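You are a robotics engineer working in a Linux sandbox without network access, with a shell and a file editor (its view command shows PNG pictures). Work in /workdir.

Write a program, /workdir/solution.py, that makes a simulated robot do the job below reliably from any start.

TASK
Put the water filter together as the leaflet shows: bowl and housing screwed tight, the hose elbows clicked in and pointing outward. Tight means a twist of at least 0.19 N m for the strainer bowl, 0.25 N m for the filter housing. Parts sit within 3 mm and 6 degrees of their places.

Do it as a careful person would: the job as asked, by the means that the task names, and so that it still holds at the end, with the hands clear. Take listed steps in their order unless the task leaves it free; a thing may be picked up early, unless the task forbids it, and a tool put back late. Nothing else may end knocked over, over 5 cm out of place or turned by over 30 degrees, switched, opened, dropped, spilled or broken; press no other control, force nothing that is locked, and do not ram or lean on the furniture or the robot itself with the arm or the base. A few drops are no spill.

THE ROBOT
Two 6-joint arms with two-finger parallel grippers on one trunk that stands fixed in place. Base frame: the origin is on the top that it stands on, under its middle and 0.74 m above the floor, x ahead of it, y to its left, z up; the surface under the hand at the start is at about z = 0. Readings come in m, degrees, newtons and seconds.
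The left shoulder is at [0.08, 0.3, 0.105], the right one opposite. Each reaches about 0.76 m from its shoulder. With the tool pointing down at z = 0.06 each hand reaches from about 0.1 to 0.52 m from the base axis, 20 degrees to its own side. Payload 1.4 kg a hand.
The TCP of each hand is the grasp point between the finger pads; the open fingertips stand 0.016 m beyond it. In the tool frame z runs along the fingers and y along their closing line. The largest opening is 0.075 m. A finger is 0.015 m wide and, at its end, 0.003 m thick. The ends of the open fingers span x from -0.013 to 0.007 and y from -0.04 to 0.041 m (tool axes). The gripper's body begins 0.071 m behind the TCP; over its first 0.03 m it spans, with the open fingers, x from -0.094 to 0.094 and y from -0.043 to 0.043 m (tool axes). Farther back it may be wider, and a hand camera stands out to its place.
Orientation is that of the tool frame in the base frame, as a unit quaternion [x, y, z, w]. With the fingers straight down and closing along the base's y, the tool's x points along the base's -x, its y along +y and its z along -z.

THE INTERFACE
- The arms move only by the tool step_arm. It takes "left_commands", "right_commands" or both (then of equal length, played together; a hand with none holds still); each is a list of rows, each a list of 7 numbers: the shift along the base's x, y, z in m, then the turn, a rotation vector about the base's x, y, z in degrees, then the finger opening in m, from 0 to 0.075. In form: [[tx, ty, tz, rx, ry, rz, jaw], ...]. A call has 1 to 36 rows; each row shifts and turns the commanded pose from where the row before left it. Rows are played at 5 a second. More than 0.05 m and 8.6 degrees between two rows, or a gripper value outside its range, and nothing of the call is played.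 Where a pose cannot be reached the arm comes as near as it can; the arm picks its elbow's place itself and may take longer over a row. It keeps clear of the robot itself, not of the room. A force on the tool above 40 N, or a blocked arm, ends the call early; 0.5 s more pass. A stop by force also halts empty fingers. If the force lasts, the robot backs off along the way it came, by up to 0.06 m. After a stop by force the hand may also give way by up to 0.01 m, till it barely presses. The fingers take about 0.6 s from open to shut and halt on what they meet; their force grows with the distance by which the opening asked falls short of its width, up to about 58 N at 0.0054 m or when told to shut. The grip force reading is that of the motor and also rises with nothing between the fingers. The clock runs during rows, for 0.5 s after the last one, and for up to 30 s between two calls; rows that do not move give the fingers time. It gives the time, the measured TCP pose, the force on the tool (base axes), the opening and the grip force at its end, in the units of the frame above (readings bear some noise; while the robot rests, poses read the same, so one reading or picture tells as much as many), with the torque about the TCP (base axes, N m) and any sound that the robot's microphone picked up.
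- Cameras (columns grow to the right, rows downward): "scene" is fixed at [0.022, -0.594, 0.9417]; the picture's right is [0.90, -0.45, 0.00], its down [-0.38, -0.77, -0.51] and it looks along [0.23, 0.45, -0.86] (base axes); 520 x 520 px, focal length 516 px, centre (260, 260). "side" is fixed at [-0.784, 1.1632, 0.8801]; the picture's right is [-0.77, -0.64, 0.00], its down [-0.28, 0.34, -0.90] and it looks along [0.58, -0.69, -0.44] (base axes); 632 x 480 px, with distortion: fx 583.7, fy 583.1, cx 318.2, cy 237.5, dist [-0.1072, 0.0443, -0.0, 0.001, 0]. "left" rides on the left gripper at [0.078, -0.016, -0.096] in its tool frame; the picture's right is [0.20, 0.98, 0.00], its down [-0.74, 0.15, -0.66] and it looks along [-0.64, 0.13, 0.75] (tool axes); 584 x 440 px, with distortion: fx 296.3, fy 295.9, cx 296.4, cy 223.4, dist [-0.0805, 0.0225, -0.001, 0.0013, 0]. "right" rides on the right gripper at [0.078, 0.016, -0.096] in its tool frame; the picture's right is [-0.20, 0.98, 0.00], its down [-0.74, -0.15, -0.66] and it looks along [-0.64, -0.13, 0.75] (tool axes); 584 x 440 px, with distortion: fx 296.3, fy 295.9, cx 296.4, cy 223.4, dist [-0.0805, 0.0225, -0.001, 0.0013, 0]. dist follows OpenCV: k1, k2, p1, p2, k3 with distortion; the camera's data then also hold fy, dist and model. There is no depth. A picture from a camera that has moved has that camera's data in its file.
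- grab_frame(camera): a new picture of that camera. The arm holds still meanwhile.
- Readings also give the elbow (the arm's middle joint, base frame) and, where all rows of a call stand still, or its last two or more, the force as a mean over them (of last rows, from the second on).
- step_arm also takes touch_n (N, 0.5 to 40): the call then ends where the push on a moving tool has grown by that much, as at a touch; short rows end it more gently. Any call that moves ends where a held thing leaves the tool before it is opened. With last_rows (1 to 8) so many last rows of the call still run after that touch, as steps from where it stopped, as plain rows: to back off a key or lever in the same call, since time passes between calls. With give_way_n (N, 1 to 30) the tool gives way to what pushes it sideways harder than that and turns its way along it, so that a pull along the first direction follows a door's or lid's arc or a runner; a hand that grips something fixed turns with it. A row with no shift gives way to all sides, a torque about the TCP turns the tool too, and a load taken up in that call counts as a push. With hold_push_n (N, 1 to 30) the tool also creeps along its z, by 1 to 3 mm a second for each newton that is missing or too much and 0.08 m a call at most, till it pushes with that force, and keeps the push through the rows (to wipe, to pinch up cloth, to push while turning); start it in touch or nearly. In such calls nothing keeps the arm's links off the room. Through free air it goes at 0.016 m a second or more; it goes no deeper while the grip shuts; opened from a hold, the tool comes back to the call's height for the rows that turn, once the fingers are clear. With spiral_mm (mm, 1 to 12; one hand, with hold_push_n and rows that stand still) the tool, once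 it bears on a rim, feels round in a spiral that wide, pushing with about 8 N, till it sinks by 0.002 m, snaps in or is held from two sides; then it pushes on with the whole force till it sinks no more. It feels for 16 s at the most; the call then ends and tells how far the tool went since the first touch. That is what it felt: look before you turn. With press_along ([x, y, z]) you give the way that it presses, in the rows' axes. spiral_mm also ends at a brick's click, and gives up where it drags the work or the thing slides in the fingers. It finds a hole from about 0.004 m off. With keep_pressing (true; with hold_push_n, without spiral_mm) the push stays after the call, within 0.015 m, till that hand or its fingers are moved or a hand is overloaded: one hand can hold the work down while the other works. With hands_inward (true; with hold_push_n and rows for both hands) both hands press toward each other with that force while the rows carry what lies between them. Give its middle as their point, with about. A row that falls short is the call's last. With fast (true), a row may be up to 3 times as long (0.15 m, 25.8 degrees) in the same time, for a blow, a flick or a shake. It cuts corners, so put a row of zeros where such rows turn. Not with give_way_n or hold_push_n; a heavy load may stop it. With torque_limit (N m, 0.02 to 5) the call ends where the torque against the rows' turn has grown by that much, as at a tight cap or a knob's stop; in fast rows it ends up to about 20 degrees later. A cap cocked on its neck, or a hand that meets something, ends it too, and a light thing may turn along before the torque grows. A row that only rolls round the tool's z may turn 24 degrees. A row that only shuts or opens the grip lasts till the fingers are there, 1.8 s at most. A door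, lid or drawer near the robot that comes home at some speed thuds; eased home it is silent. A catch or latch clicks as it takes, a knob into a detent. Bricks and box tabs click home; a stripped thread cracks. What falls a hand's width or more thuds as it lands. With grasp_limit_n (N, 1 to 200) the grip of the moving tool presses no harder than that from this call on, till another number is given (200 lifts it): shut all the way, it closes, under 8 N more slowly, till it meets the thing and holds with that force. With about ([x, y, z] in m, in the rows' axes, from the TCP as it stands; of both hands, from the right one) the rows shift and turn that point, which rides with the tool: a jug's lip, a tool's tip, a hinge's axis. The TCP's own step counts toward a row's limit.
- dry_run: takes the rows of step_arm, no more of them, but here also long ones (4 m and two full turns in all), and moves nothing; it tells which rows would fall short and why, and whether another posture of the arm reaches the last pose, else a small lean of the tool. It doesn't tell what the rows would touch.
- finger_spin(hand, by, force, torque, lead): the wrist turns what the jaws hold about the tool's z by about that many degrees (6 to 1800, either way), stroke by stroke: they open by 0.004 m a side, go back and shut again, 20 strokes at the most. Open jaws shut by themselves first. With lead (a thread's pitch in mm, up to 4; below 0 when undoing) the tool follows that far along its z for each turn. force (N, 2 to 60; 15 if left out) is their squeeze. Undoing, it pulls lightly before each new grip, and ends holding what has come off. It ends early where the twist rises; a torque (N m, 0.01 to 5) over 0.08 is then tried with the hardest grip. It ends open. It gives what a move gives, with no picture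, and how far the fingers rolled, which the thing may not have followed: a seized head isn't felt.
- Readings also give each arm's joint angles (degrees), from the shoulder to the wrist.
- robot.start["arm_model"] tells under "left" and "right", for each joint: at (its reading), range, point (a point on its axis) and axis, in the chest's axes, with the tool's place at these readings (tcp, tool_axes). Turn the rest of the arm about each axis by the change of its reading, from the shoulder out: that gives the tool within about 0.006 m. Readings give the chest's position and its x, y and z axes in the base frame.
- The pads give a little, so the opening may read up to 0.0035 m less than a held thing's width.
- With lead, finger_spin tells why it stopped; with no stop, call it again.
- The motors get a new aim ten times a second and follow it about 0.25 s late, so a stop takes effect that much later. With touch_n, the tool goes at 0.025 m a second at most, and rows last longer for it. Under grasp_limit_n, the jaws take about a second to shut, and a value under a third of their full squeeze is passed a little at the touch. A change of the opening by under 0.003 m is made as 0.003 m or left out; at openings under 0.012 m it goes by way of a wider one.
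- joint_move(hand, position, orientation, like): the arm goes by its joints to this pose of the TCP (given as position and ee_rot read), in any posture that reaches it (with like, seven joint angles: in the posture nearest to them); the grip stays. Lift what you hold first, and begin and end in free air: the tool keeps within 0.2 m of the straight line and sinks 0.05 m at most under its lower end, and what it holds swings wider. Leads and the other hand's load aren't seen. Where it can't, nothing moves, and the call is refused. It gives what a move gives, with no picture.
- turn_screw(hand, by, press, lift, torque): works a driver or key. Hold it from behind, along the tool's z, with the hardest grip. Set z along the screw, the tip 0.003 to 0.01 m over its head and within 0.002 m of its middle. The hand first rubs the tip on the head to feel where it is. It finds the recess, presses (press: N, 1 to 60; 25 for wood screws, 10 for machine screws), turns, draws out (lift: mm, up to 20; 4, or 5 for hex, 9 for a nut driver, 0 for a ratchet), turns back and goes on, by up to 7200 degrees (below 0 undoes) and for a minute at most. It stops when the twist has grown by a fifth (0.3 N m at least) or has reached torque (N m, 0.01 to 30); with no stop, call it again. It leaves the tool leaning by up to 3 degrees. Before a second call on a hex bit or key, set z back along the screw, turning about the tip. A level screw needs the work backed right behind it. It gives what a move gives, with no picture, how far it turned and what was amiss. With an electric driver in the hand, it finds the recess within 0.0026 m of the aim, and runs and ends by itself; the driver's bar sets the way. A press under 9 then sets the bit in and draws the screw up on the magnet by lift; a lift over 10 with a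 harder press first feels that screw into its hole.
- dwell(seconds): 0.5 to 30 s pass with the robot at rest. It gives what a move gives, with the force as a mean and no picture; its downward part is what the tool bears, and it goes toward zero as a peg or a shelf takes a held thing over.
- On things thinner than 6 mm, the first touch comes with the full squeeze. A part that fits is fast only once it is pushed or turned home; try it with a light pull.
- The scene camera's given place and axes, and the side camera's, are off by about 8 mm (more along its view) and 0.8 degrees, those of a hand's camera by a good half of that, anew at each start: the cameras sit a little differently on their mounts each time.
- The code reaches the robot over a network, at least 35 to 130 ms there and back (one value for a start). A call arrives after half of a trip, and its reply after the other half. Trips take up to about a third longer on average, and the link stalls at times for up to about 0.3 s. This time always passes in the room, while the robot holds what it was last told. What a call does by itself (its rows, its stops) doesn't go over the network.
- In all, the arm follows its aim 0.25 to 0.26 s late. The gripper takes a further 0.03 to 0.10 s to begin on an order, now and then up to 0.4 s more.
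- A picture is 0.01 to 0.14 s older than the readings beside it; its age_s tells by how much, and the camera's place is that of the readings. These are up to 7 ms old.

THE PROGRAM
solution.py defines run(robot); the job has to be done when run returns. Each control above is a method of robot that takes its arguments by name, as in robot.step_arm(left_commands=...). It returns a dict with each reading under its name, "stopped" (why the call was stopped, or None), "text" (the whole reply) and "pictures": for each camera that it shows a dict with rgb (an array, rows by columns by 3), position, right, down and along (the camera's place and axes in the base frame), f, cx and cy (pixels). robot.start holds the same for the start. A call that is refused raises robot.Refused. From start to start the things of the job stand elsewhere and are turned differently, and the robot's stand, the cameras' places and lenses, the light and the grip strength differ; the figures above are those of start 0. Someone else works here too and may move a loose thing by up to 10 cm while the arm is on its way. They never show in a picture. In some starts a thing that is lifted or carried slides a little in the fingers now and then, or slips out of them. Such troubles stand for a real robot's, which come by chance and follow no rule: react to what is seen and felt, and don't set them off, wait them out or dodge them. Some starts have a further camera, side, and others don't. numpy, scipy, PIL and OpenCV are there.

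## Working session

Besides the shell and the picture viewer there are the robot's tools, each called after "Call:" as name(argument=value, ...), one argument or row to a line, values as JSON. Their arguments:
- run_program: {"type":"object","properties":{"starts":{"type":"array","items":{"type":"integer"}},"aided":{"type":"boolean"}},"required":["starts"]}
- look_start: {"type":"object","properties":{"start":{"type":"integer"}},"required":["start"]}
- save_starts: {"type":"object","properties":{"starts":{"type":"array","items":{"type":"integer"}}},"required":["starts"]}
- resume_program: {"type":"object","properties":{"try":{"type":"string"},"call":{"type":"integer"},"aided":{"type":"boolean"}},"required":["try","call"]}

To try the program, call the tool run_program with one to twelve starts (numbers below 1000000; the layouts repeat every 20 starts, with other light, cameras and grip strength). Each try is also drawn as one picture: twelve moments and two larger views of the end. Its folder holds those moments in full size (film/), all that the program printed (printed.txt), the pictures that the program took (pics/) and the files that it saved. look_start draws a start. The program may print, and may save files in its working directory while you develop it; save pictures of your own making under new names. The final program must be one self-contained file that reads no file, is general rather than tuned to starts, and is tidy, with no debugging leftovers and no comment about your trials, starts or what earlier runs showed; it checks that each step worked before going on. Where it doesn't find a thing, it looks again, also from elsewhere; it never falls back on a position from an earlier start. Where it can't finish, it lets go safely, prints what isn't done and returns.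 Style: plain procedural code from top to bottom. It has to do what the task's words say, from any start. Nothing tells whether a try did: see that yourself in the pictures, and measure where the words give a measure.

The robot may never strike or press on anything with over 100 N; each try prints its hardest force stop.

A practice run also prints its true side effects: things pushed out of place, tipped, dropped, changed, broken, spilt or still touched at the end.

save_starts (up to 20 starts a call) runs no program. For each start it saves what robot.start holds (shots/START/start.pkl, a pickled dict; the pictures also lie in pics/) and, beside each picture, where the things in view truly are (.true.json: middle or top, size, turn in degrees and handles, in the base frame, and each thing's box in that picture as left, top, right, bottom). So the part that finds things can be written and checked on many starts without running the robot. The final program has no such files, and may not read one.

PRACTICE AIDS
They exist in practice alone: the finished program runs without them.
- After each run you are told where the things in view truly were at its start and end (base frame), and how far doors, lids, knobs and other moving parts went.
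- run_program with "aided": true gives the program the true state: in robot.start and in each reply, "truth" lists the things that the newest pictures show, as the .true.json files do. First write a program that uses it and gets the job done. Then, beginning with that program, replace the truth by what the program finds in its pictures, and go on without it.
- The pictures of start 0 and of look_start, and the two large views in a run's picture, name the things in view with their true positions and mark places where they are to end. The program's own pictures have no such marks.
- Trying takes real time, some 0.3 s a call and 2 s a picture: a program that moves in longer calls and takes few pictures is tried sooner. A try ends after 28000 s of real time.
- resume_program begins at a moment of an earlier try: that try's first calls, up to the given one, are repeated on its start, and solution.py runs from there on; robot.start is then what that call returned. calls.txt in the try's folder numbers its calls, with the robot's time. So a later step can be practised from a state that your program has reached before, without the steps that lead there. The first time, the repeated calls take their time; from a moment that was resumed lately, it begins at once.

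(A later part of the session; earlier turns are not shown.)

```bash
cd /workdir/dev && python3 build.py && wc /workdir/solution.py && wc -l src/* && cat build.py
```

```text
  2361  15241 111969 /workdir/solution.py
    18 src/00_head.py
    87 src/10_geometry.py
    74 src/15_solids.py
   103 src/20_arm.py
   255 src/30_vision.py
    93 src/35_hand.py
   131 src/40_motion.py
   122 src/50_head.py
   160 src/55_parts.py
   127 src/58_space.py
   250 src/60_look.py
   101 src/65_survey.py
   188 src/70_grasp.py
   325 src/75_handle.py
   231 src/80_screw.py
    70 src/85_steps.py
    26 src/90_run.py
  2361 total
import glob,sys,pickle,base64,zlib
def lib(upto='89'): return ''.join(open(f).read() for f in sorted(glob.glob('/workdir/dev/src/*.py')) if f.split('/')[-1][:2]<=upto)
if __name__=='__main__':
    if len(sys.argv)>1:
        s=lib()+open('/workdir/dev/x/debug.py').read()+open('/workdir/dev/x/spies.py').read()+open('/workdir/dev/x/'+sys.argv[1]+'.py').read()
        if len(sys.argv)>2:
            run=glob.glob(f'/workdir/runs/{sys.argv[2]}*')[0];m=[m for m in pickle.load(open(run+'/dbg.pkl','rb'))['marks'] if m[0]==sys.argv[3]][-1]
            s+='\nRESUME='+repr(base64.b85encode(zlib.compress(pickle.dumps(m))))+'\n';print('resume',run.split('/')[-1],'call',m[1])
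    else: s=lib('99').rstrip()+'\n'
    compile(s,'solution.py','exec');open('/workdir/solution.py','w').write(s)
```

```bash
cd /workdir/dev && cat src/00* src/10* src/15* src/20*
```

```text
import math
from itertools import product

import cv2
import numpy as np
from scipy.sparse.csgraph import dijkstra
from scipy.spatial.transform import Rotation

MM = 0.001
DEG = math.pi / 180
X, Y, Z = range(3)
UP = np.array([0.0, 0.0, 1.0])

job = {}      # the robot, the pictures of the head, what is done
arms = {}     # for each hand: readings, aim, calibration, load
things = {}   # the last known pose of each thing on the bench


# ---------------------------------------------------------------- geometry

def turned(axis, a):
    """The pose, or array of poses, turned by a about one of the axes."""
    T = np.zeros(np.shape(a) + (4, 4))
    u, v = (axis + 1) % 3, (axis + 2) % 3
    T[..., u, u] = T[..., v, v] = np.cos(a)
    T[..., v, u], T[..., u, v] = np.sin(a), -np.sin(a)
    T[..., axis, axis] = T[..., 3, 3] = 1
    return T


def rotm(v):
    return cv2.Rodrigues(np.array(v, float))[0]


def rotvec(R):
    v = 0.5 * np.array([R[2, 1] - R[1, 2], R[0, 2] - R[2, 0], R[1, 0] - R[0, 1]])
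    s, c = math.sqrt(v @ v), 0.5 * (R[0, 0] + R[1, 1] + R[2, 2] - 1)
    if c < -0.99:
        return Rotation.from_matrix(R).as_rotvec()
    return v * (math.atan2(s, c) / s) if s > 1e-12 else v


def frame(R=None, p=(0, 0, 0)):
    """The pose, or array of poses, with this rotation and place."""
    R = np.eye(3) if R is None else R
    T = np.zeros(np.broadcast_shapes(R.shape[:-2], np.shape(p)[:-1]) + (4, 4))
    T[..., :3, :3], T[..., :3, 3], T[..., 3, 3] = R, p, 1
    return T


def shift(x=0.0, y=0.0, z=0.0):
    return frame(None, (x, y, z))


def inv(T):
    return np.linalg.inv(T)


def apply(T, points):
    if T.ndim > 2:
        return np.asarray(points) @ T[..., :3, :3].swapaxes(-1, -2) + T[..., None, :3, 3]
    return np.asarray(points) @ T[:3, :3].T + T[:3, 3]


def small(x):
    """The pose of a shift x[:3] and a rotation vector x[3:]."""
    return frame(rotm(x[3:6]), x[:3])


def difference(A, B):
    """Shift and rotation vector from pose A to pose B, in A's axes."""
    D = inv(A) @ B
    return np.r_[D[:3, 3], rotvec(D[:3, :3])]


def norm(v):
    return np.linalg.norm(v, axis=-1)


def unit(v):
    v = np.asarray(v, float)
    return v / np.maximum(norm(v), 1e-12)[..., None]


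def angle(u, v):
    return math.acos(np.clip(unit(u) @ unit(v), -1, 1))


def wrap(a):
    return (a + math.pi) % (2 * math.pi) - math.pi


def axes(z, x):
    """The rotation with this z axis whose x axis is nearest to x."""
    z = unit(z)
    y = unit(np.cross(z, x) + 1e-7 * np.cross(z, [0.8, 0.48, 0.36]))
    return np.stack(np.broadcast_arrays(np.cross(y, z), y, z), -1)


def between(A, B, k):
    """The pose a fraction k of the straight way from A to B."""
    turn = rotm(k * rotvec(B[:3, :3] @ A[:3, :3].T))
    return frame(turn @ A[:3, :3], A[:3, 3] + k * (B[:3, 3] - A[:3, 3]))


# ---------------------------------------------------------------- solids
# A solid is (is it round?, pose, half sizes): a box, or a cylinder along its z.

def tube(radius, low, high, x=0.0, y=0.0):
    return True, shift(x, y, (low + high) / 2), np.array([radius, radius, (high - low) / 2])


def rod(start, end, radius):
    start, end = np.array(start, float), np.array(end, float)
    return True, frame(axes(end - start, UP), (start + end) / 2), np.array([radius, radius, norm(end - start) / 2])


def box(low, high):
    low, high = np.array(low, float), np.array(high, float)
    return False, frame(None, (low + high) / 2), (high - low) / 2


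def placed(T, solids):
    return [(is_round, T @ pose, half) for is_round, pose, half in solids]


def hidden(points, eye, solids, pad=0.0):
    """Which points lie behind or in one of the solids, seen from the eye (or eyes)."""
    result = np.zeros(np.broadcast_shapes(np.shape(points), np.shape(eye))[:-1], bool)
    for is_round, pose, half in solids:
        back, half = inv(pose), half + pad
        p = apply(back, points)
        d = apply(back, eye) - p + 1e-12
        a, b = (-half - p) / d, (half - p) / d
        enter, leave = np.minimum(a, b), np.maximum(a, b)
        if is_round:
            A, B = (d[..., :2] ** 2).sum(-1), (p[..., :2] * d[..., :2]).sum(-1)
            root = np.sqrt(np.maximum(B * B - A * ((p[..., :2] ** 2).sum(-1) - half[0] ** 2), 0))
            enter[..., 0], leave[..., 0] = (-B - root) / A, (-B + root) / A
        result |= np.maximum(enter.max(-1), 0) < np.minimum(leave.min(-1), 1)
    return result


def outside(points, is_round, half):
    """How far points, given in a solid's axes, are outside of it."""
    d = abs(points) - half
    d[..., 0] = np.where(is_round, np.hypot(points[..., 0], points[..., 1]) - half[..., 0], d[..., 0])
    d[..., 1] = np.where(is_round, -1, d[..., 1])
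    return norm(np.maximum(d, 0)) + np.minimum(d.max(-1), 0)


def skin(solids, spacing):
    """Points all over the solids' surfaces."""
    points = []
    for is_round, pose, half in solids:
        counts = np.ceil(2 * half / spacing).astype(int) + 1 + 2 * is_round * np.array([1, 1, 0])
        grid = np.stack(np.meshgrid(*(np.linspace(-1, 1, n) for n in counts)), -1).reshape(-1, 3)
        grid = grid[abs(grid).max(1) > 0.999]
        if is_round:
            grid[:, :2] = unit(grid[:, :2]) * abs(grid[:, :2]).max(1)[:, None]
        points.append(apply(pose, grid * half))
    return np.vstack(points)


def nearness(poses, points, solids, cap=0.04):
    """For each pose of a cloud of points, its distance from the solids, up to cap."""
    is_round, backs, halves = (np.array(x) for x in zip(*[(r, inv(pose), half) for r, pose, half in solids]))
    middle = (points.max(0) + points.min(0)) / 2
    centres = np.einsum("sij,nj->nsi", backs[:, :3], poses @ np.r_[middle, 1])
    near = np.argwhere(outside(centres, is_round, halves) - norm(points - middle).max() < cap)
    result = np.full(len(poses), cap)
    for k in range(0, len(near), 2000):
        n, s = near[k:k + 2000].T
        T = (backs[s] @ poses[n]).astype(np.float32)
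        local = points.astype(np.float32) @ T[:, :3, :3].transpose(0, 2, 1) + T[:, None, :3, 3]
        np.minimum.at(result, n, outside(local, is_round[s, None], halves[s, None].astype(np.float32)).min(1))
    return result


# ---------------------------------------------------------------- the arms
# Joints: base yaw, shoulder, elbow, wrist pitch, wrist yaw, roll; all zero
# with the upper arm upright and the tool pointing down.

SIDE = {"left": 1, "right": -1}
OTHER = {"left": "right", "right": "left"}
LOW = np.radians([-140, -85, -66, -178, -75, -118])
HIGH = np.radians([140, 115, 85, -2, 75, 118])
JOINT_AXIS = (Z, Y, Y, Y, X, Z)
LINK = np.array([[0, 0, 0], [0.02, 0, 0.105], [0, 0, 0.264], [0.245, 0, 0.06], [0, 0, -0.074], [0, 0, 0]])
FLANGE = frame(np.diag([-1.0, 1, -1]), (-0.044, 0, -0.1663))
OPEN = 0.075

# What the readings don't tell: the base's pose, the joints' zero, their sag
# under weight, their play, and the camera's place on the hand.
BASE, ZERO, SAG, PLAY, MOUNT = (slice(k, k + 6) for k in range(0, 30, 6))
ERROR_USUAL = np.r_[0, 0, -2 * MM, np.radians([0, -0.7, 0, 0, 0.4, 0, 0, 0, 0]),
                    np.radians([0, 0.03, 0.04, 0.28, 0.7, 0, -0.11, 0, 0, 0, -0.01, -0.03]), np.zeros(6)]
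ERROR_SPREAD = np.r_[[2.5 * MM] * 3, np.radians([0.4, 0.6, 0.5, 1, 1, 1, 2.2, 2.5, 3]),
                     np.radians([1e-3, 0.03, 0.06, 0.2, 0.4, 1e-3, 0.04, 0.02, 0.02, 0.02, 0.04, 0.04]),
                     [4.5 * MM] * 3, [0.45 * DEG] * 3]


def base_of(hand):
    return shift(0.06, 0.3 * SIDE[hand], 0)


def links(base, q):
    """The frames of the six joints and the tool, for any array of joint angles."""
    q = np.asarray(q, float)
    T, frames = base, []
    for j, axis in enumerate(JOINT_AXIS):
        step = turned(axis, q[..., j])
        step[..., :3, 3] = LINK[j]
        T = T @ step
        frames.append(T)
    return frames + [T @ FLANGE]


def solve_joints(base, tool):
    """Joint angles for any array of tool poses; NaN where out of reach."""
    T = inv(base) @ tool @ inv(FLANGE)
    x, y, z = T[..., 0, 3], T[..., 1, 3], T[..., 2, 3]
    yaw = np.arctan2(y, x)
    c, s = np.cos(yaw)[..., None], np.sin(yaw)[..., None]
    out, across = c * T[..., 0, :3] + s * T[..., 1, :3], c * T[..., 1, :3] - s * T[..., 0, :3]
    pitch = np.arctan2(out[..., 2], T[..., 2, 2])
    u = np.hypot(x, y) - LINK[1, 0] - LINK[4, 2] * np.sin(pitch)
    v = z - LINK[1, 2] - LINK[4, 2] * np.cos(pitch)
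    upper, fore = LINK[2, 2], norm(LINK[3])
    cosine = (u * u + v * v - upper ** 2 - fore ** 2) / (2 * upper * fore)
    bend = np.arccos(np.where(abs(cosine) < 1, cosine, np.nan))
    shoulder = np.arctan2(u, v) - np.arctan2(fore * np.sin(bend), upper + fore * cosine)
    elbow = bend - math.atan2(LINK[3, 0], LINK[3, 2])
    return np.stack([yaw, shoulder, elbow, pitch - shoulder - elbow, -np.arcsin(np.clip(across[..., 2], -1, 1)),
                     np.arctan2(across[..., 0], across[..., 1])], -1)


def joint_margin(q):
    """How far the nearest joint is from its end; negative beyond it or out of reach."""
    return np.nan_to_num(np.minimum(q - LOW, HIGH - q), nan=-1.0).min(-1)


def weight_torques(q):
    """Roughly what the arm's own weight asks of each joint, in N m."""
    upper, fore, pitch = q[..., 1], q[..., 1] + q[..., 2], q[..., 1] + q[..., 2] + q[..., 3]
    wrist = -np.sin(pitch) * (1.1 + 0.62 * np.cos(q[..., 4]))
    elbow = wrist + 5.3 * np.cos(fore) + 1.5 * np.sin(fore)
    none = np.zeros_like(pitch)
    return np.stack([none, elbow + 8.4 * np.sin(upper) - 6, elbow - 6, wrist,
                     -0.62 * np.cos(pitch) * np.sin(q[..., 4]), none], -1)


def true_links(hand, q, drift, error):
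    """The true frames of an arm whose motors read q and last moved the way of drift."""
    return links(base_of(hand) @ small(error[BASE]),
                 q + error[ZERO] + error[SAG] * weight_torques(q) + error[PLAY] * drift)


def joints_for(hand, tool, drift=0.0):
    """The motor readings at which the tool truly has this pose."""
    error = arms[hand]["error"]
    q = solve_joints(base_of(hand) @ small(error[BASE]), tool) - error[ZERO]
    return q - error[SAG] * weight_torques(q) - error[PLAY] * drift


def tool_at(hand, q):
    return true_links(hand, q, 0.0, arms[hand]["error"])[-1]


def tool_now(hand):
    arm = arms[hand]
    return true_links(hand, arm["q"], arm["drift"], arm["error"])[-1]


def load_now(hand):
    return tool_now(hand) @ arms[hand]["in hand"]


def mount_of(hand):
    return arms[hand]["mount"] @ small(arms[hand]["error"][MOUNT])
```

```bash
cd /workdir/dev && cat src/30* src/35* src/40*
```

```text
# ---------------------------------------------------------------- pictures and edges
# An outline is an array with a row for each point on a thing's visible edges:
# place, direction of the edge, outward direction, and the mix of log colours
# that is greater inside than outside.

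GREEN, RED, BLUE = (-1, 1, 0), (1, -1, 0), (-0.7, -0.3, 1)
WHITE, GREY, WOODY = (0, 0, 1), (-1, 0, 1), (1, 0, -1)
LIGHT, DARK = (0.33, 0.33, 0.33), (-0.33, -0.33, -0.33)
LENS_LIMIT = 2.2


def pixels(view, points):
    """Where points, given in the camera's axes, fall in the picture."""
    k1, k2, p1, p2 = view["dist"][:4]
    z = np.maximum(points[..., 2], 1e-3)
    x, y = points[..., 0] / z, points[..., 1] / z
    r2 = np.minimum(x * x + y * y, LENS_LIMIT)
    k = 1 + k1 * r2 + k2 * r2 * r2
    return np.stack([view["f"] * (x * k + 2 * p1 * x * y + p2 * (r2 + 2 * x * x)) + view["cx"],
                     view["fy"] * (y * k + p1 * (r2 + 2 * y * y) + 2 * p2 * x * y) + view["cy"]], -1)


def rays(view, uv):
    """Directions, in the camera's axes, in which these pixels look."""
    K = np.array([[view["f"], 0, view["cx"]], [0, view["fy"], view["cy"]], [0, 0, 1]])
    flat = cv2.undistortPoints(np.array(uv, float).reshape(-1, 1, 2), K, view["dist"])[:, 0]
    return unit(np.c_[flat, np.ones(len(flat))])


def on_level(view, uv, height):
    """Where these pixels meet the level of that height."""
    camera = camera_of(view)
    way = rays(view, uv) @ camera[:3, :3].T
    return camera[:3, 3] + way * ((height - camera[2, 3]) / np.minimum(way[:, 2], -0.02))[:, None]


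def camera_of(view, error=None):
    hand = view["hand"]
    error = arms[hand]["error"] if error is None else error
    return true_links(hand, view["q"], view["drift"], error)[-1] @ arms[hand]["mount"] @ small(error[MOUNT])


def lookup(image, uv, beyond):
    """The image's values at these pixels."""
    u, v = np.clip(np.rint(np.moveaxis(uv, -1, 0)), -1, 1e4).astype(int)
    height, width = image.shape[:2]
    inside = (u >= 0) & (u < width) & (v >= 0) & (v < height)
    values = image[np.clip(v, 0, height - 1), np.clip(u, 0, width - 1)]
    values[~inside] = beyond
    return values


def reduced(view, factor):
    """The view with a smaller picture."""
    rgb = cv2.resize(view["rgb"], None, fx=factor, fy=factor, interpolation=cv2.INTER_AREA)
    mask = cv2.resize(view["mask"].astype(np.uint8), rgb.shape[1::-1], interpolation=cv2.INTER_NEAREST) > 0
    return dict(view, rgb=rgb, mask=mask, f=view["f"] * factor, fy=view["fy"] * factor,
                cx=(view["cx"] + 0.5) * factor - 0.5, cy=(view["cy"] + 0.5) * factor - 0.5)


def colours(view):
    """Log brightness, and log redness and blueness against the bench's wood."""
    if "colours" not in view:
        logs = np.log(cv2.GaussianBlur(view["rgb"].astype(np.float32), (0, 0), 0.9) + 8)
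        maps = np.dstack([logs[..., 1], logs[..., 0] - logs[..., 1], logs[..., 2] - logs[..., 1]])
        sample = maps[::6, ::6][~view["mask"][::6, ::6]]
        woody = (sample[:, 1] > 0) & (sample[:, 1] < 0.5) & (sample[:, 2] < -0.25) & (sample[:, 2] > -1)
        if woody.sum() > 150:
            arms[view["hand"]]["wood"] = np.median(sample[woody], 0)
        view["colours"] = maps - arms[view["hand"]].get("wood", np.array([4.9, 0.22, -0.52], np.float32))
    return np.moveaxis(view["colours"], -1, 0)


def blobs(mask, least):
    """The connected patches of a mask, as arrays of pixels, largest first."""
    count, labels, stats, _ = cv2.connectedComponentsWithStats(mask.astype(np.uint8))
    found = []
    for k in sorted(range(1, count), key=lambda k: -stats[k, 4]):
        x, y, w, h, area = stats[k]
        if area >= least:
            found.append(np.argwhere(labels[y:y + h, x:x + w] == k)[:, ::-1] + [x, y])
    return found


def edge_rows(places, along, outward, tone):
    rows = np.empty((len(places), 12))
    rows[:, 0:3], rows[:, 3:6], rows[:, 6:9], rows[:, 9:12] = places, along, outward, tone
    return rows


def circle(x, y, z, radius, tone, count=32):
    a = np.arange(count) * 2 * math.pi / count
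    out = np.c_[np.cos(a), np.sin(a), np.zeros(count)]
    return edge_rows(out * radius + [x, y, z], np.cross(UP, out), out, tone)


def segment(start, end, outward, tone, count):
    start, end = np.array(start, float), np.array(end, float)
    return edge_rows(start + (end - start) * ((np.arange(count) + 0.5) / count)[:, None], unit(end - start), outward, tone)


def facing(rows, eye):
    """Above zero where an edge's outward direction is toward the eye."""
    return (unit(eye - rows[:, :3]) * rows[:, 6:9]).sum(1)


def flanks(x, y, low, high, radius, tone, eye, count=8):
    """The two lines that bound an upright cylinder."""
    away = math.hypot(eye[0] - x, eye[1] - y)
    if away < 1.5 * radius or away < 0.15 * abs(eye[2] - high):
        return np.zeros((0, 12))
    lines = []
    for side in (-1, 1):
        a = math.atan2(eye[1] - y, eye[0] - x) + side * math.acos(radius / away)
        out = np.array([math.cos(a), math.sin(a), 0])
        lines.append(segment(out * radius + [x, y, low], out * radius + [x, y, high], out, tone, count))
    return np.vstack(lines)


def lathe(profile, tone, eye, spacing=0.003):
    """The silhouette of a convex round thing. profile lists radius and height from its
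    bottom to its top; an end is left out where the radius is given as negative."""
    profile = np.array(profile, float)
    radii, heights = abs(profile[:, 0]), profile[:, 1]
    faces = np.vstack([[0, -1], unit(np.c_[np.diff(heights), -np.diff(radii)]), [0, 1]])
    rows = []
    for k, (radius, z) in enumerate(zip(radii, heights)):
        if profile[k, 0] > 0:
            ring = circle(0, 0, z, radius, tone, int(np.clip(2 * math.pi * radius / spacing, 20, 56)))
            sight = eye - ring[:, :3]
            below, above = (ring[:, 6:9] * out + UP * up for out, up in faces[k:k + 2])
            ring[:, 6:9] = unit(below + above)
            rows.append(ring[(sight * below).sum(1) * (sight * above).sum(1) < 0])
        if k and z - heights[k - 1] > 0.006:
            rows.append(flanks(0, 0, heights[k - 1], z, (radius + radii[k - 1]) / 2, tone, eye,
                               int(np.clip((z - heights[k - 1]) / spacing, 5, 20))))
    return np.vstack(rows)


def box_outline(solid, tone, eye, spacing):
    """The silhouette of a box."""
    _, pose, half = solid
    eye, rows, axis = apply(inv(pose), eye), [], np.eye(3)
    for k in range(3):
        for a in (axis[k - 1], -axis[k - 1]):
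            for b in (axis[k - 2], -axis[k - 2]):
                middle, along = (a + b) * half, axis[k] * half * 0.94
                if ((eye - middle) @ a) * ((eye - middle) @ b) < 0 and half[k] > spacing:
                    rows.append(segment(middle - along, middle + along, unit(a + b), tone, int(2 * half[k] / spacing)))
    return moved(pose, np.vstack(rows + [np.zeros((0, 12))]))


def toward(rows, eye, least=0.15):
    """The edges on the side that is turned to the eye."""
    return rows[facing(rows, eye) > least]


def unhidden(rows, eye, solids):
    return rows[~hidden(rows[:, :3], eye, solids, MM)]


def moved(T, rows):
    return np.c_[apply(T, rows[:, :3]), rows[:, 3:6] @ T[:3, :3].T, rows[:, 6:9] @ T[:3, :3].T, rows[:, 9:]]


def seek_edges(rgb, uv, normal, tone, reach):
    """How far along each normal the edge lies, in pixels, and how strong it is.
    White in the shade may be darker than what is behind it."""
    steps = np.arange(-reach - 3, reach + 3.01, 0.5)
    grid = uv[:, None] + steps[None, :, None] * normal[:, None]
    beside = (normal[:, ::-1] * [0.8, -0.8])[:, None]
    profile = sum(cv2.remap(rgb, (grid + k * beside).astype(np.float32), None, cv2.INTER_LINEAR,
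                            borderMode=cv2.BORDER_REPLICATE).astype(np.float32) for k in (-1, 0, 1)) / 3
    change = np.log((profile[:, 4:-8] + 12) / (profile[:, 8:-4] + 12))
    drop = np.einsum("nsc,nc->ns", change, tone)
    drop = np.where((tone == WHITE).all(1)[:, None], np.maximum(drop, 0.45 * norm(change)), drop)
    best = np.argmax(drop * np.exp(-0.5 * (steps[6:-6] / (reach + 1)) ** 2), 1)
    row = np.arange(len(best))
    window = profile[row[:, None], best[:, None] + np.arange(1, 12)]
    inside, outside = window[:, :2].mean(1), window[:, -2:].mean(1)
    contrast = inside - outside
    share = np.einsum("nsc,nc->ns", window[:, 2:-2] - outside[:, None], contrast) / ((contrast ** 2).sum(1)[:, None] + 1e-6)
    return steps[best + 6] + 0.5 * (np.clip(share, -0.2, 1.2).sum(1) - 3.5), drop[row, best]


def project_edges(view, seen, rows):
    """The pixels of edges, their outward normals there, and how far they move along
    these as the thing shifts along its axes."""
    points = apply(seen, rows[:, :3])
    uv = pixels(view, points)
    slope = np.stack([pixels(view, points + 1e-6 * seen[:3, k]) - uv for k in range(3)], -1) / 1e-6
    normal = unit(np.einsum("nik,nk->ni", slope, rows[:, 3:6]))[:, ::-1] * [1, -1]
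    pull = np.einsum("ni,nik->nk", normal, slope)
    sign = np.where((pull * rows[:, 6:9]).sum(1) < 0, -1, 1)[:, None]
    return uv, normal * sign, pull * sign


def match_edges(view, seen, outline, reach, screens=()):
    """Compares a thing's outline with the picture. seen is its pose in the camera's
    axes, screens are solids in those axes that may hide it. Returns the edges' offsets,
    their change with the pose, their normals, whether each was found, and their tones."""
    rows = outline(inv(seen)[:3, 3])
    points = apply(seen, rows[:, :3])
    keep = (points[:, 2] > 0.03) & ~lookup(view["mask"], pixels(view, points), True)
    keep[keep] = ~hidden(points[keep], np.zeros(3), screens, MM)
    rows = rows[keep]
    uv, normal, pull = project_edges(view, seen, rows)
    offset, strength = seek_edges(view["rgb"], uv, normal, rows[:, 9:], reach) if len(rows) else (np.zeros(0),) * 2
    return offset, np.c_[pull, np.cross(rows[:, :3], pull)], normal, strength > 0.07, rows[:, 9:]


def fit_pose(pose, prior, outline, sights, reaches=(8, 5, 3, 2), tolerance=0.9):
    """Moves a thing from pose until its outline lies on the edges in all sights (view,
    camera pose, screens, how many pixels that camera may be off). prior is the information
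    matrix that ties it to where it began. Blur may widen or narrow all edges of one tone.
    Returns the pose, the edges' information, the share of edges that fit, and their number."""
    start, edge_noise, blur = pose, 0.8, 0.3
    backs = [inv(sight[1]) for sight in sights]
    screens = [in_the_way(placed(back, sight[2]), apply(back @ pose, outline(inv(back @ pose)[:3, 3])[:, :3]))
               for back, sight in zip(backs, sights)]
    slid = np.zeros((len(sights), 2))
    for reach in reaches:
        found = [match_edges(dict(view, cx=view["cx"] + du, cy=view["cy"] + dv), back @ pose, outline, reach, solids)
                 for (view, *_), (du, dv), back, solids in zip(sights, slid, backs, screens)]
        offset, slope, normal, good, tones = (np.concatenate(x) for x in zip(*found))
        which = np.repeat(np.eye(len(sights)), [len(x[0]) for x in found], 0)
        kinds = tones @ [1, 3.1, 9.7]
        slope = np.c_[slope, which * normal[:, :1], which * normal[:, 1:], kinds[:, None] == np.unique(kinds)]
        slack = np.r_[np.ones(6), [sight[3] + 1e-3 for sight in sights] * 2, [blur] * len(np.unique(kinds))]
        ties, drawn = np.diag(1 / slack ** 2), np.zeros(len(slack))
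        ties[:6, :6], drawn[:6 + slid.size] = prior, np.r_[difference(start, pose), slid.T.ravel()]
        step = 0 * drawn
        for scale in (1.0, 0.5, 0.3, 0.2, 0.2):
            width = scale * reach * tolerance + 0.1
            weight = good / (1 + ((offset - slope @ step) / width) ** 2) ** 2 / edge_noise ** 2
            info = slope.T @ (slope * weight[:, None]) + ties
            step = np.linalg.solve(info, slope.T @ (weight * offset) - ties @ drawn)
        pose, slid = pose @ small(step), slid + step[6:6 + slid.size].reshape(2, -1).T
    fits = int((good & (abs(offset - slope @ step) < tolerance)).sum())
    return pose, np.linalg.inv(np.linalg.inv(info)[:6, :6]) - prior, fits / max(len(offset), 1), fits


def in_the_way(solids, points):
    """Those of the solids, in a camera's axes, that hide or nearly hide some of the points."""
    return [solid for solid in solids if hidden(points[::3], np.zeros(3), [solid], 0.015).any()]


def spread(place, turn, pose=np.eye(4)):
    """An information matrix for a thing from standard deviations along and about the
    axes of a frame in which it has this pose."""
    R = pose[:3, :3]
    J = np.block([[R, np.cross(np.eye(3), pose[:3, 3]) @ R], [np.zeros((3, 3)), R]])
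    return J.T @ np.diag(1 / np.r_[np.broadcast_to(place, 3), np.broadcast_to(turn, 3)] ** 2) @ J


# ---------------------------------------------------------------- the robot's shape

# Sections through a finger: z, its back and front x, its inner and outer y from the pad.
FINGER = np.array([[16, -4, 5.5, 0, 2], [6, -13, 7, 0, 3.3], [-12, -30, 7.5, 0.8, 6], [-37, -53, 7.5, 1.8, 17],
                   [-50, -93, 8, 2.5, 25], [-71, -94, 8, 2.5, 26]]) * MM
GRIPPER = [box((-0.094, -0.043, -0.09), (0.008, 0.043, -0.071)), box((-0.094, -0.035, -0.104), (-0.012, 0.035, -0.09))]
LIMBS = {1: [rod((0, 0, 0), (0, 0, 0.264), 0.03), rod((0, -0.04, 0), (0, 0.04, 0), 0.036)],
         2: [rod((0.03, 0, 0.06), (0.245, 0, 0.06), 0.03), rod((0, -0.04, 0), (0, 0.04, 0), 0.036),
             rod((0, 0, 0), (0.05, 0, 0.06), 0.04)],
         3: [rod((0, -0.038, 0), (0, 0.038, 0), 0.032), rod((0.03, 0, -0.068), (0.093, 0, -0.068), 0.035)],
         4: [tube(0.031, -0.07, 0.035)]}
LIMB_POINTS = {k: skin(solids, 0.02) for k, solids in LIMBS.items()}
UPPER_ARM_POINTS = LIMB_POINTS[1][LIMB_POINTS[1][:, 2] > 0.08]
GRIPPER_POINTS = skin(GRIPPER, 0.015)
PEDESTAL = [tube(0.045, 0, 0.085), box((-0.036, -0.1, -0.02), (0.036, 0.1, 0.012))]
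MAST = [tube(0.058, 0, 0.075, 0.005), rod((0.005, 0, 0.05), (-0.17, 0, 0.62), 0.032)]


def finger_corners(side, gap):
    """The four corners of each section of one finger, in the tool's axes."""
    return np.array([[[x, side * (gap / 2 + y), z] for x in (back, front) for y in (inner, outer)]
                     for z, back, front, inner, outer in FINGER])


def finger_skin():
    """Points all over a shut finger, closest together at its tip."""
    points = []
    for z in np.array([16, 12, 6, 0, -6, -12, -20, -28, -37, -43, -50, -60, -71]) * MM:
        back, front, inner, outer = (np.interp(-z, -FINGER[:, 0], FINGER[:, k]) for k in range(1, 5))
        for x in np.linspace(back, front, int((front - back) / (0.006 if z > -0.015 else 0.011)) + 2):
            points += [[x, y, z] for y in (inner, outer)]
    return np.array(points)


FINGER_POINTS = finger_skin()


def finger_points(side, gap):
    return (FINGER_POINTS + [0, gap / 2, 0]) * [1, side, 1]


def camera_solids(hand):
    y = -0.017 * SIDE[hand]
    return [box((0.07, y - 0.015, -0.125), (0.1, y + 0.015, -0.091)), rod((-0.015, y / 3, -0.117), (0.08, y, -0.113), 0.007)]


def hand_corners(hand, gap):
    return np.vstack([finger_corners(side, gap).reshape(-1, 3) for side in (-1, 1)] + [skin(camera_solids(hand)[:1], 1)])


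def fingertip_height(hand):
    return apply(tool_now(hand), hand_corners(hand, arms[hand]["gap"]))[:, 2].min()


def hand_solids(hand, gap):
    """The gripper with its fingers and camera, roughly, in the tool's axes."""
    solids = GRIPPER + camera_solids(hand)
    for side in (-1, 1):
        corners = finger_corners(side, gap)
        solids += [box(corners[k:k + 2].min((0, 1)), corners[k:k + 2].max((0, 1))) for k in range(len(corners) - 1)]
    return solids


def limb_solids(hand):
    arm = arms[hand]
    frames = true_links(hand, arm["q"], arm["drift"], arm["error"])
    return [solid for k in LIMBS for solid in placed(frames[k], LIMBS[k])]


def arm_solids(hand):
    return limb_solids(hand) + placed(tool_now(hand), hand_solids(hand, arms[hand]["gap"]))


def fixed_solids():
    return MAST + [solid for hand in arms for solid in placed(base_of(hand), PEDESTAL)]


def hand_mask(view, margin=4):
    """The pixels that the camera's own hand covers, and the picture's rim."""
    mask = np.zeros(view["border"].shape, np.uint8)
    back = inv(mount_of(view["hand"]))
    pieces = []
    for side in (-1, 1):
        corners = finger_corners(side, view["gap"])
        pieces += [corners[k:k + 2].reshape(-1, 3) for k in range(len(corners) - 1)]
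    half = max(view["gap"] / 2 + 0.027, 0.05)
    for y in np.linspace(-half, half, 5)[:-1]:
        pieces.append(np.array([[x, y + dy, z] for x in (-0.094, 0.006) for dy in (0, half / 2) for z in (-0.069, -0.1)]))
    for piece in pieces:
        cv2.fillConvexPoly(mask, cv2.convexHull(np.rint(pixels(view, apply(back, piece))).astype(np.int32)), 1)
    return (cv2.dilate(mask, cv2.getStructuringElement(cv2.MORPH_ELLIPSE, (2 * margin + 1,) * 2)) > 0) | view["border"]


# ---------------------------------------------------------------- talking to the robot

def take_readings(reply):
    for hand, arm in arms.items():
        s, j = SIDE[hand], reply[hand + "_joint angles"]
        q = np.radians([-s * j[0], j[1], j[3] - 90, j[4] - 90, s * (j[5] - 90), s * j[6]])
        read = frame(links(base_of(hand), q)[-1][:3, :3], reply[hand + "_position"])
        refined = solve_joints(base_of(hand), read)
        arm["q"] = refined if np.all(abs(refined - q) < DEG) else q
        arm["gap"] = reply[hand + "_finger_gap"]
        arm["force"] = np.array(reply.get(hand + "_mean force", reply[hand + "_force"]))
        arm["torque"] = np.array(reply[hand + "_ft_torque"])
    return reply


def set_up(robot):
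    job.clear()
    things.clear()
    job.update(robot=robot, sightings=[], heard="", unknown=0.1, level=0.0, random=np.random.default_rng(0))
    for hand in SIDE:
        arms[hand] = dict(drift=np.zeros(6), error=ERROR_USUAL, jaw=OPEN, load=None, failed=[])
    take_readings(robot.start)
    for hand, arm in arms.items():
        picture = robot.start["pictures"][hand]
        camera = frame(axes(picture["along"], picture["right"]), picture["position"])
        arm["mount"] = inv(links(base_of(hand), arm["q"])[-1]) @ camera
        arm["aim"] = arm["q"]
        arm["lens"] = lens_of(picture)


def lens_of(picture):
    border = np.ones(picture["rgb"].shape[:2], bool)
    border[4:-4, 4:-4] = False
    return dict(f=picture["f"], fy=picture.get("fy", picture["f"]), cx=picture["cx"], cy=picture["cy"],
                dist=np.array(picture.get("dist", np.zeros(5)), float), border=border)


def snap(hand):
    """A new view from this hand's camera."""
    arm = arms[hand]
    picture = job["robot"].grab_frame(camera=hand)["pictures"][hand]
    view = dict(arm["lens"], rgb=np.ascontiguousarray(picture["rgb"][..., :3], np.uint8), hand=hand,
                q=arm["q"], drift=arm["drift"], gap=arm["gap"],
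                robot=fixed_solids() + limb_solids(hand) + arm_solids(OTHER[hand]))
    view["mask"] = hand_mask(view)
    return view


def rows_for(hand, path):
    poses = links(base_of(hand), np.array([arms[hand]["aim"], *path]))[-1]
    return [[*map(float, B[:3, 3] - A[:3, 3]), *map(float, np.degrees(rotvec(B[:3, :3] @ A[:3, :3].T))),
             float(arms[hand]["jaw"])] for A, B in zip(poses, poses[1:])]


def play(hand, path, rest=2, **options):
    """Sends the arm through these joint angles. Returns the last reply; its "cut"
    tells whether the move ended early."""
    arm = arms[hand]
    path = [q for a, b in zip([arm["aim"], *path], path) for q in joint_line(hand, a, b, 0.045, 8 * DEG)] + [path[-1]] * rest
    while True:
        part, path = path[:36], path[36:]
        reply = take_readings(job["robot"].step_arm(**{hand + "_commands": rows_for(hand, part)}, **options))
        reply["cut"] = bool(reply["stopped"]) or "out of reach" in reply["text"]
        job["heard"] += reply.get("heard", "")
        for q in [arm["q"]] if reply["cut"] or "hold_push_n" in options else part:
            arm["drift"] = np.clip(arm["drift"] + (q - arm["aim"]) / (0.4 * DEG), -1, 1)
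            arm["aim"] = q
        if reply["cut"] or not path:
            return reply


def mend_aim(hand):
    """In free air the joints trail their aim by their friction only: any more is a shift of the robot's own aim."""
    arm = arms[hand]
    arm["aim"] = arm["q"] + np.clip(arm["aim"] - arm["q"], -0.4 * DEG, 0.4 * DEG)


def joint_line(hand, start, goal, step=0.03, turn=7 * DEG):
    """Rows of joint angles from start to goal that ease in and out."""
    count = 1
    while True:
        k = np.linspace(0, 1, count + 1)
        path = start + (goal - start) * (0.5 * k + 0.25 * (1 - np.cos(math.pi * k)))[:, None]
        poses = links(base_of(hand), path)[-1]
        cosines = (np.einsum("nij,nij->n", poses[1:, :3, :3], poses[:-1, :3, :3]) - 1) / 2
        over = max(norm(np.diff(poses[:, :3, 3], axis=0)).max() / step, math.acos(min(cosines.min(), 1)) / turn)
        if over <= 1:
            return list(path[1:])
        count = max(count + 1, int(count * over))


def glide(hand, goal, step=0.015, **options):
    """Moves the tool straight to this pose, as far as the arm reaches."""
    arm, start = arms[hand], tool_now(hand)
    way = difference(start, goal)
    count = int(max(norm(way[:3]) / step, norm(way[3:]) / (5 * DEG))) + 1
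    q = joints_for(hand, np.array([between(start, goal, k / count) for k in range(count + 1)]))
    path = q[1:] - q[0] + arm["aim"]
    reachable = np.logical_and.accumulate(joint_margin(path) > 0)
    reply = play(hand, list(path[reachable]) or [arm["aim"]], **options)
    reply["cut"] |= not reachable.all()
    return reply


def sink(hand, distance, **options):
    """Lets the tool creep straight down by about this distance, or till it bears lightly on something."""
    play(hand, [arms[hand]["aim"]], rest=math.ceil(distance / 0.0038), hold_push_n=3, press_along=[0, 0, -1], **options)


def settle(hand, goal, point=(0, 0, 0), tolerance=0.5 * MM):
    """Nudges the aim until the soft joints have brought this point of the tool to
    where the goal has it; the height matters least. Returns how far it is still off."""
    arm, cut = arms[hand], False
    for attempt in range(9):
        now = tool_now(hand)
        off = norm((apply(now, point) - apply(goal, point)) * [1, 1, 0.5]) + 0.02 * norm(difference(now, goal)[3:])
        missing = (joints_for(hand, goal, arm["drift"]) - arm["q"]) * (1 if off > 0.002 else 0.7)
        if off < tolerance or cut or attempt == 8 or norm(arm["force"]) > 6 or joint_margin(arm["aim"] + missing) < 0:
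            if off < 0.003:
                mend_aim(hand)
            return off
        drift, q = arm["drift"], arm["q"]
        cut = play(hand, joint_line(hand, arm["aim"], arm["aim"] + missing), rest=1)["cut"]
        arm["drift"] = np.clip(drift + (arm["q"] - q) / (0.11 * DEG), -1, 1)


def set_jaw(hand, gap, **options):
    arms[hand]["jaw"] = min(max(gap, 0.0), OPEN)
    return play(hand, [arms[hand]["aim"]], rest=3, **options)
```

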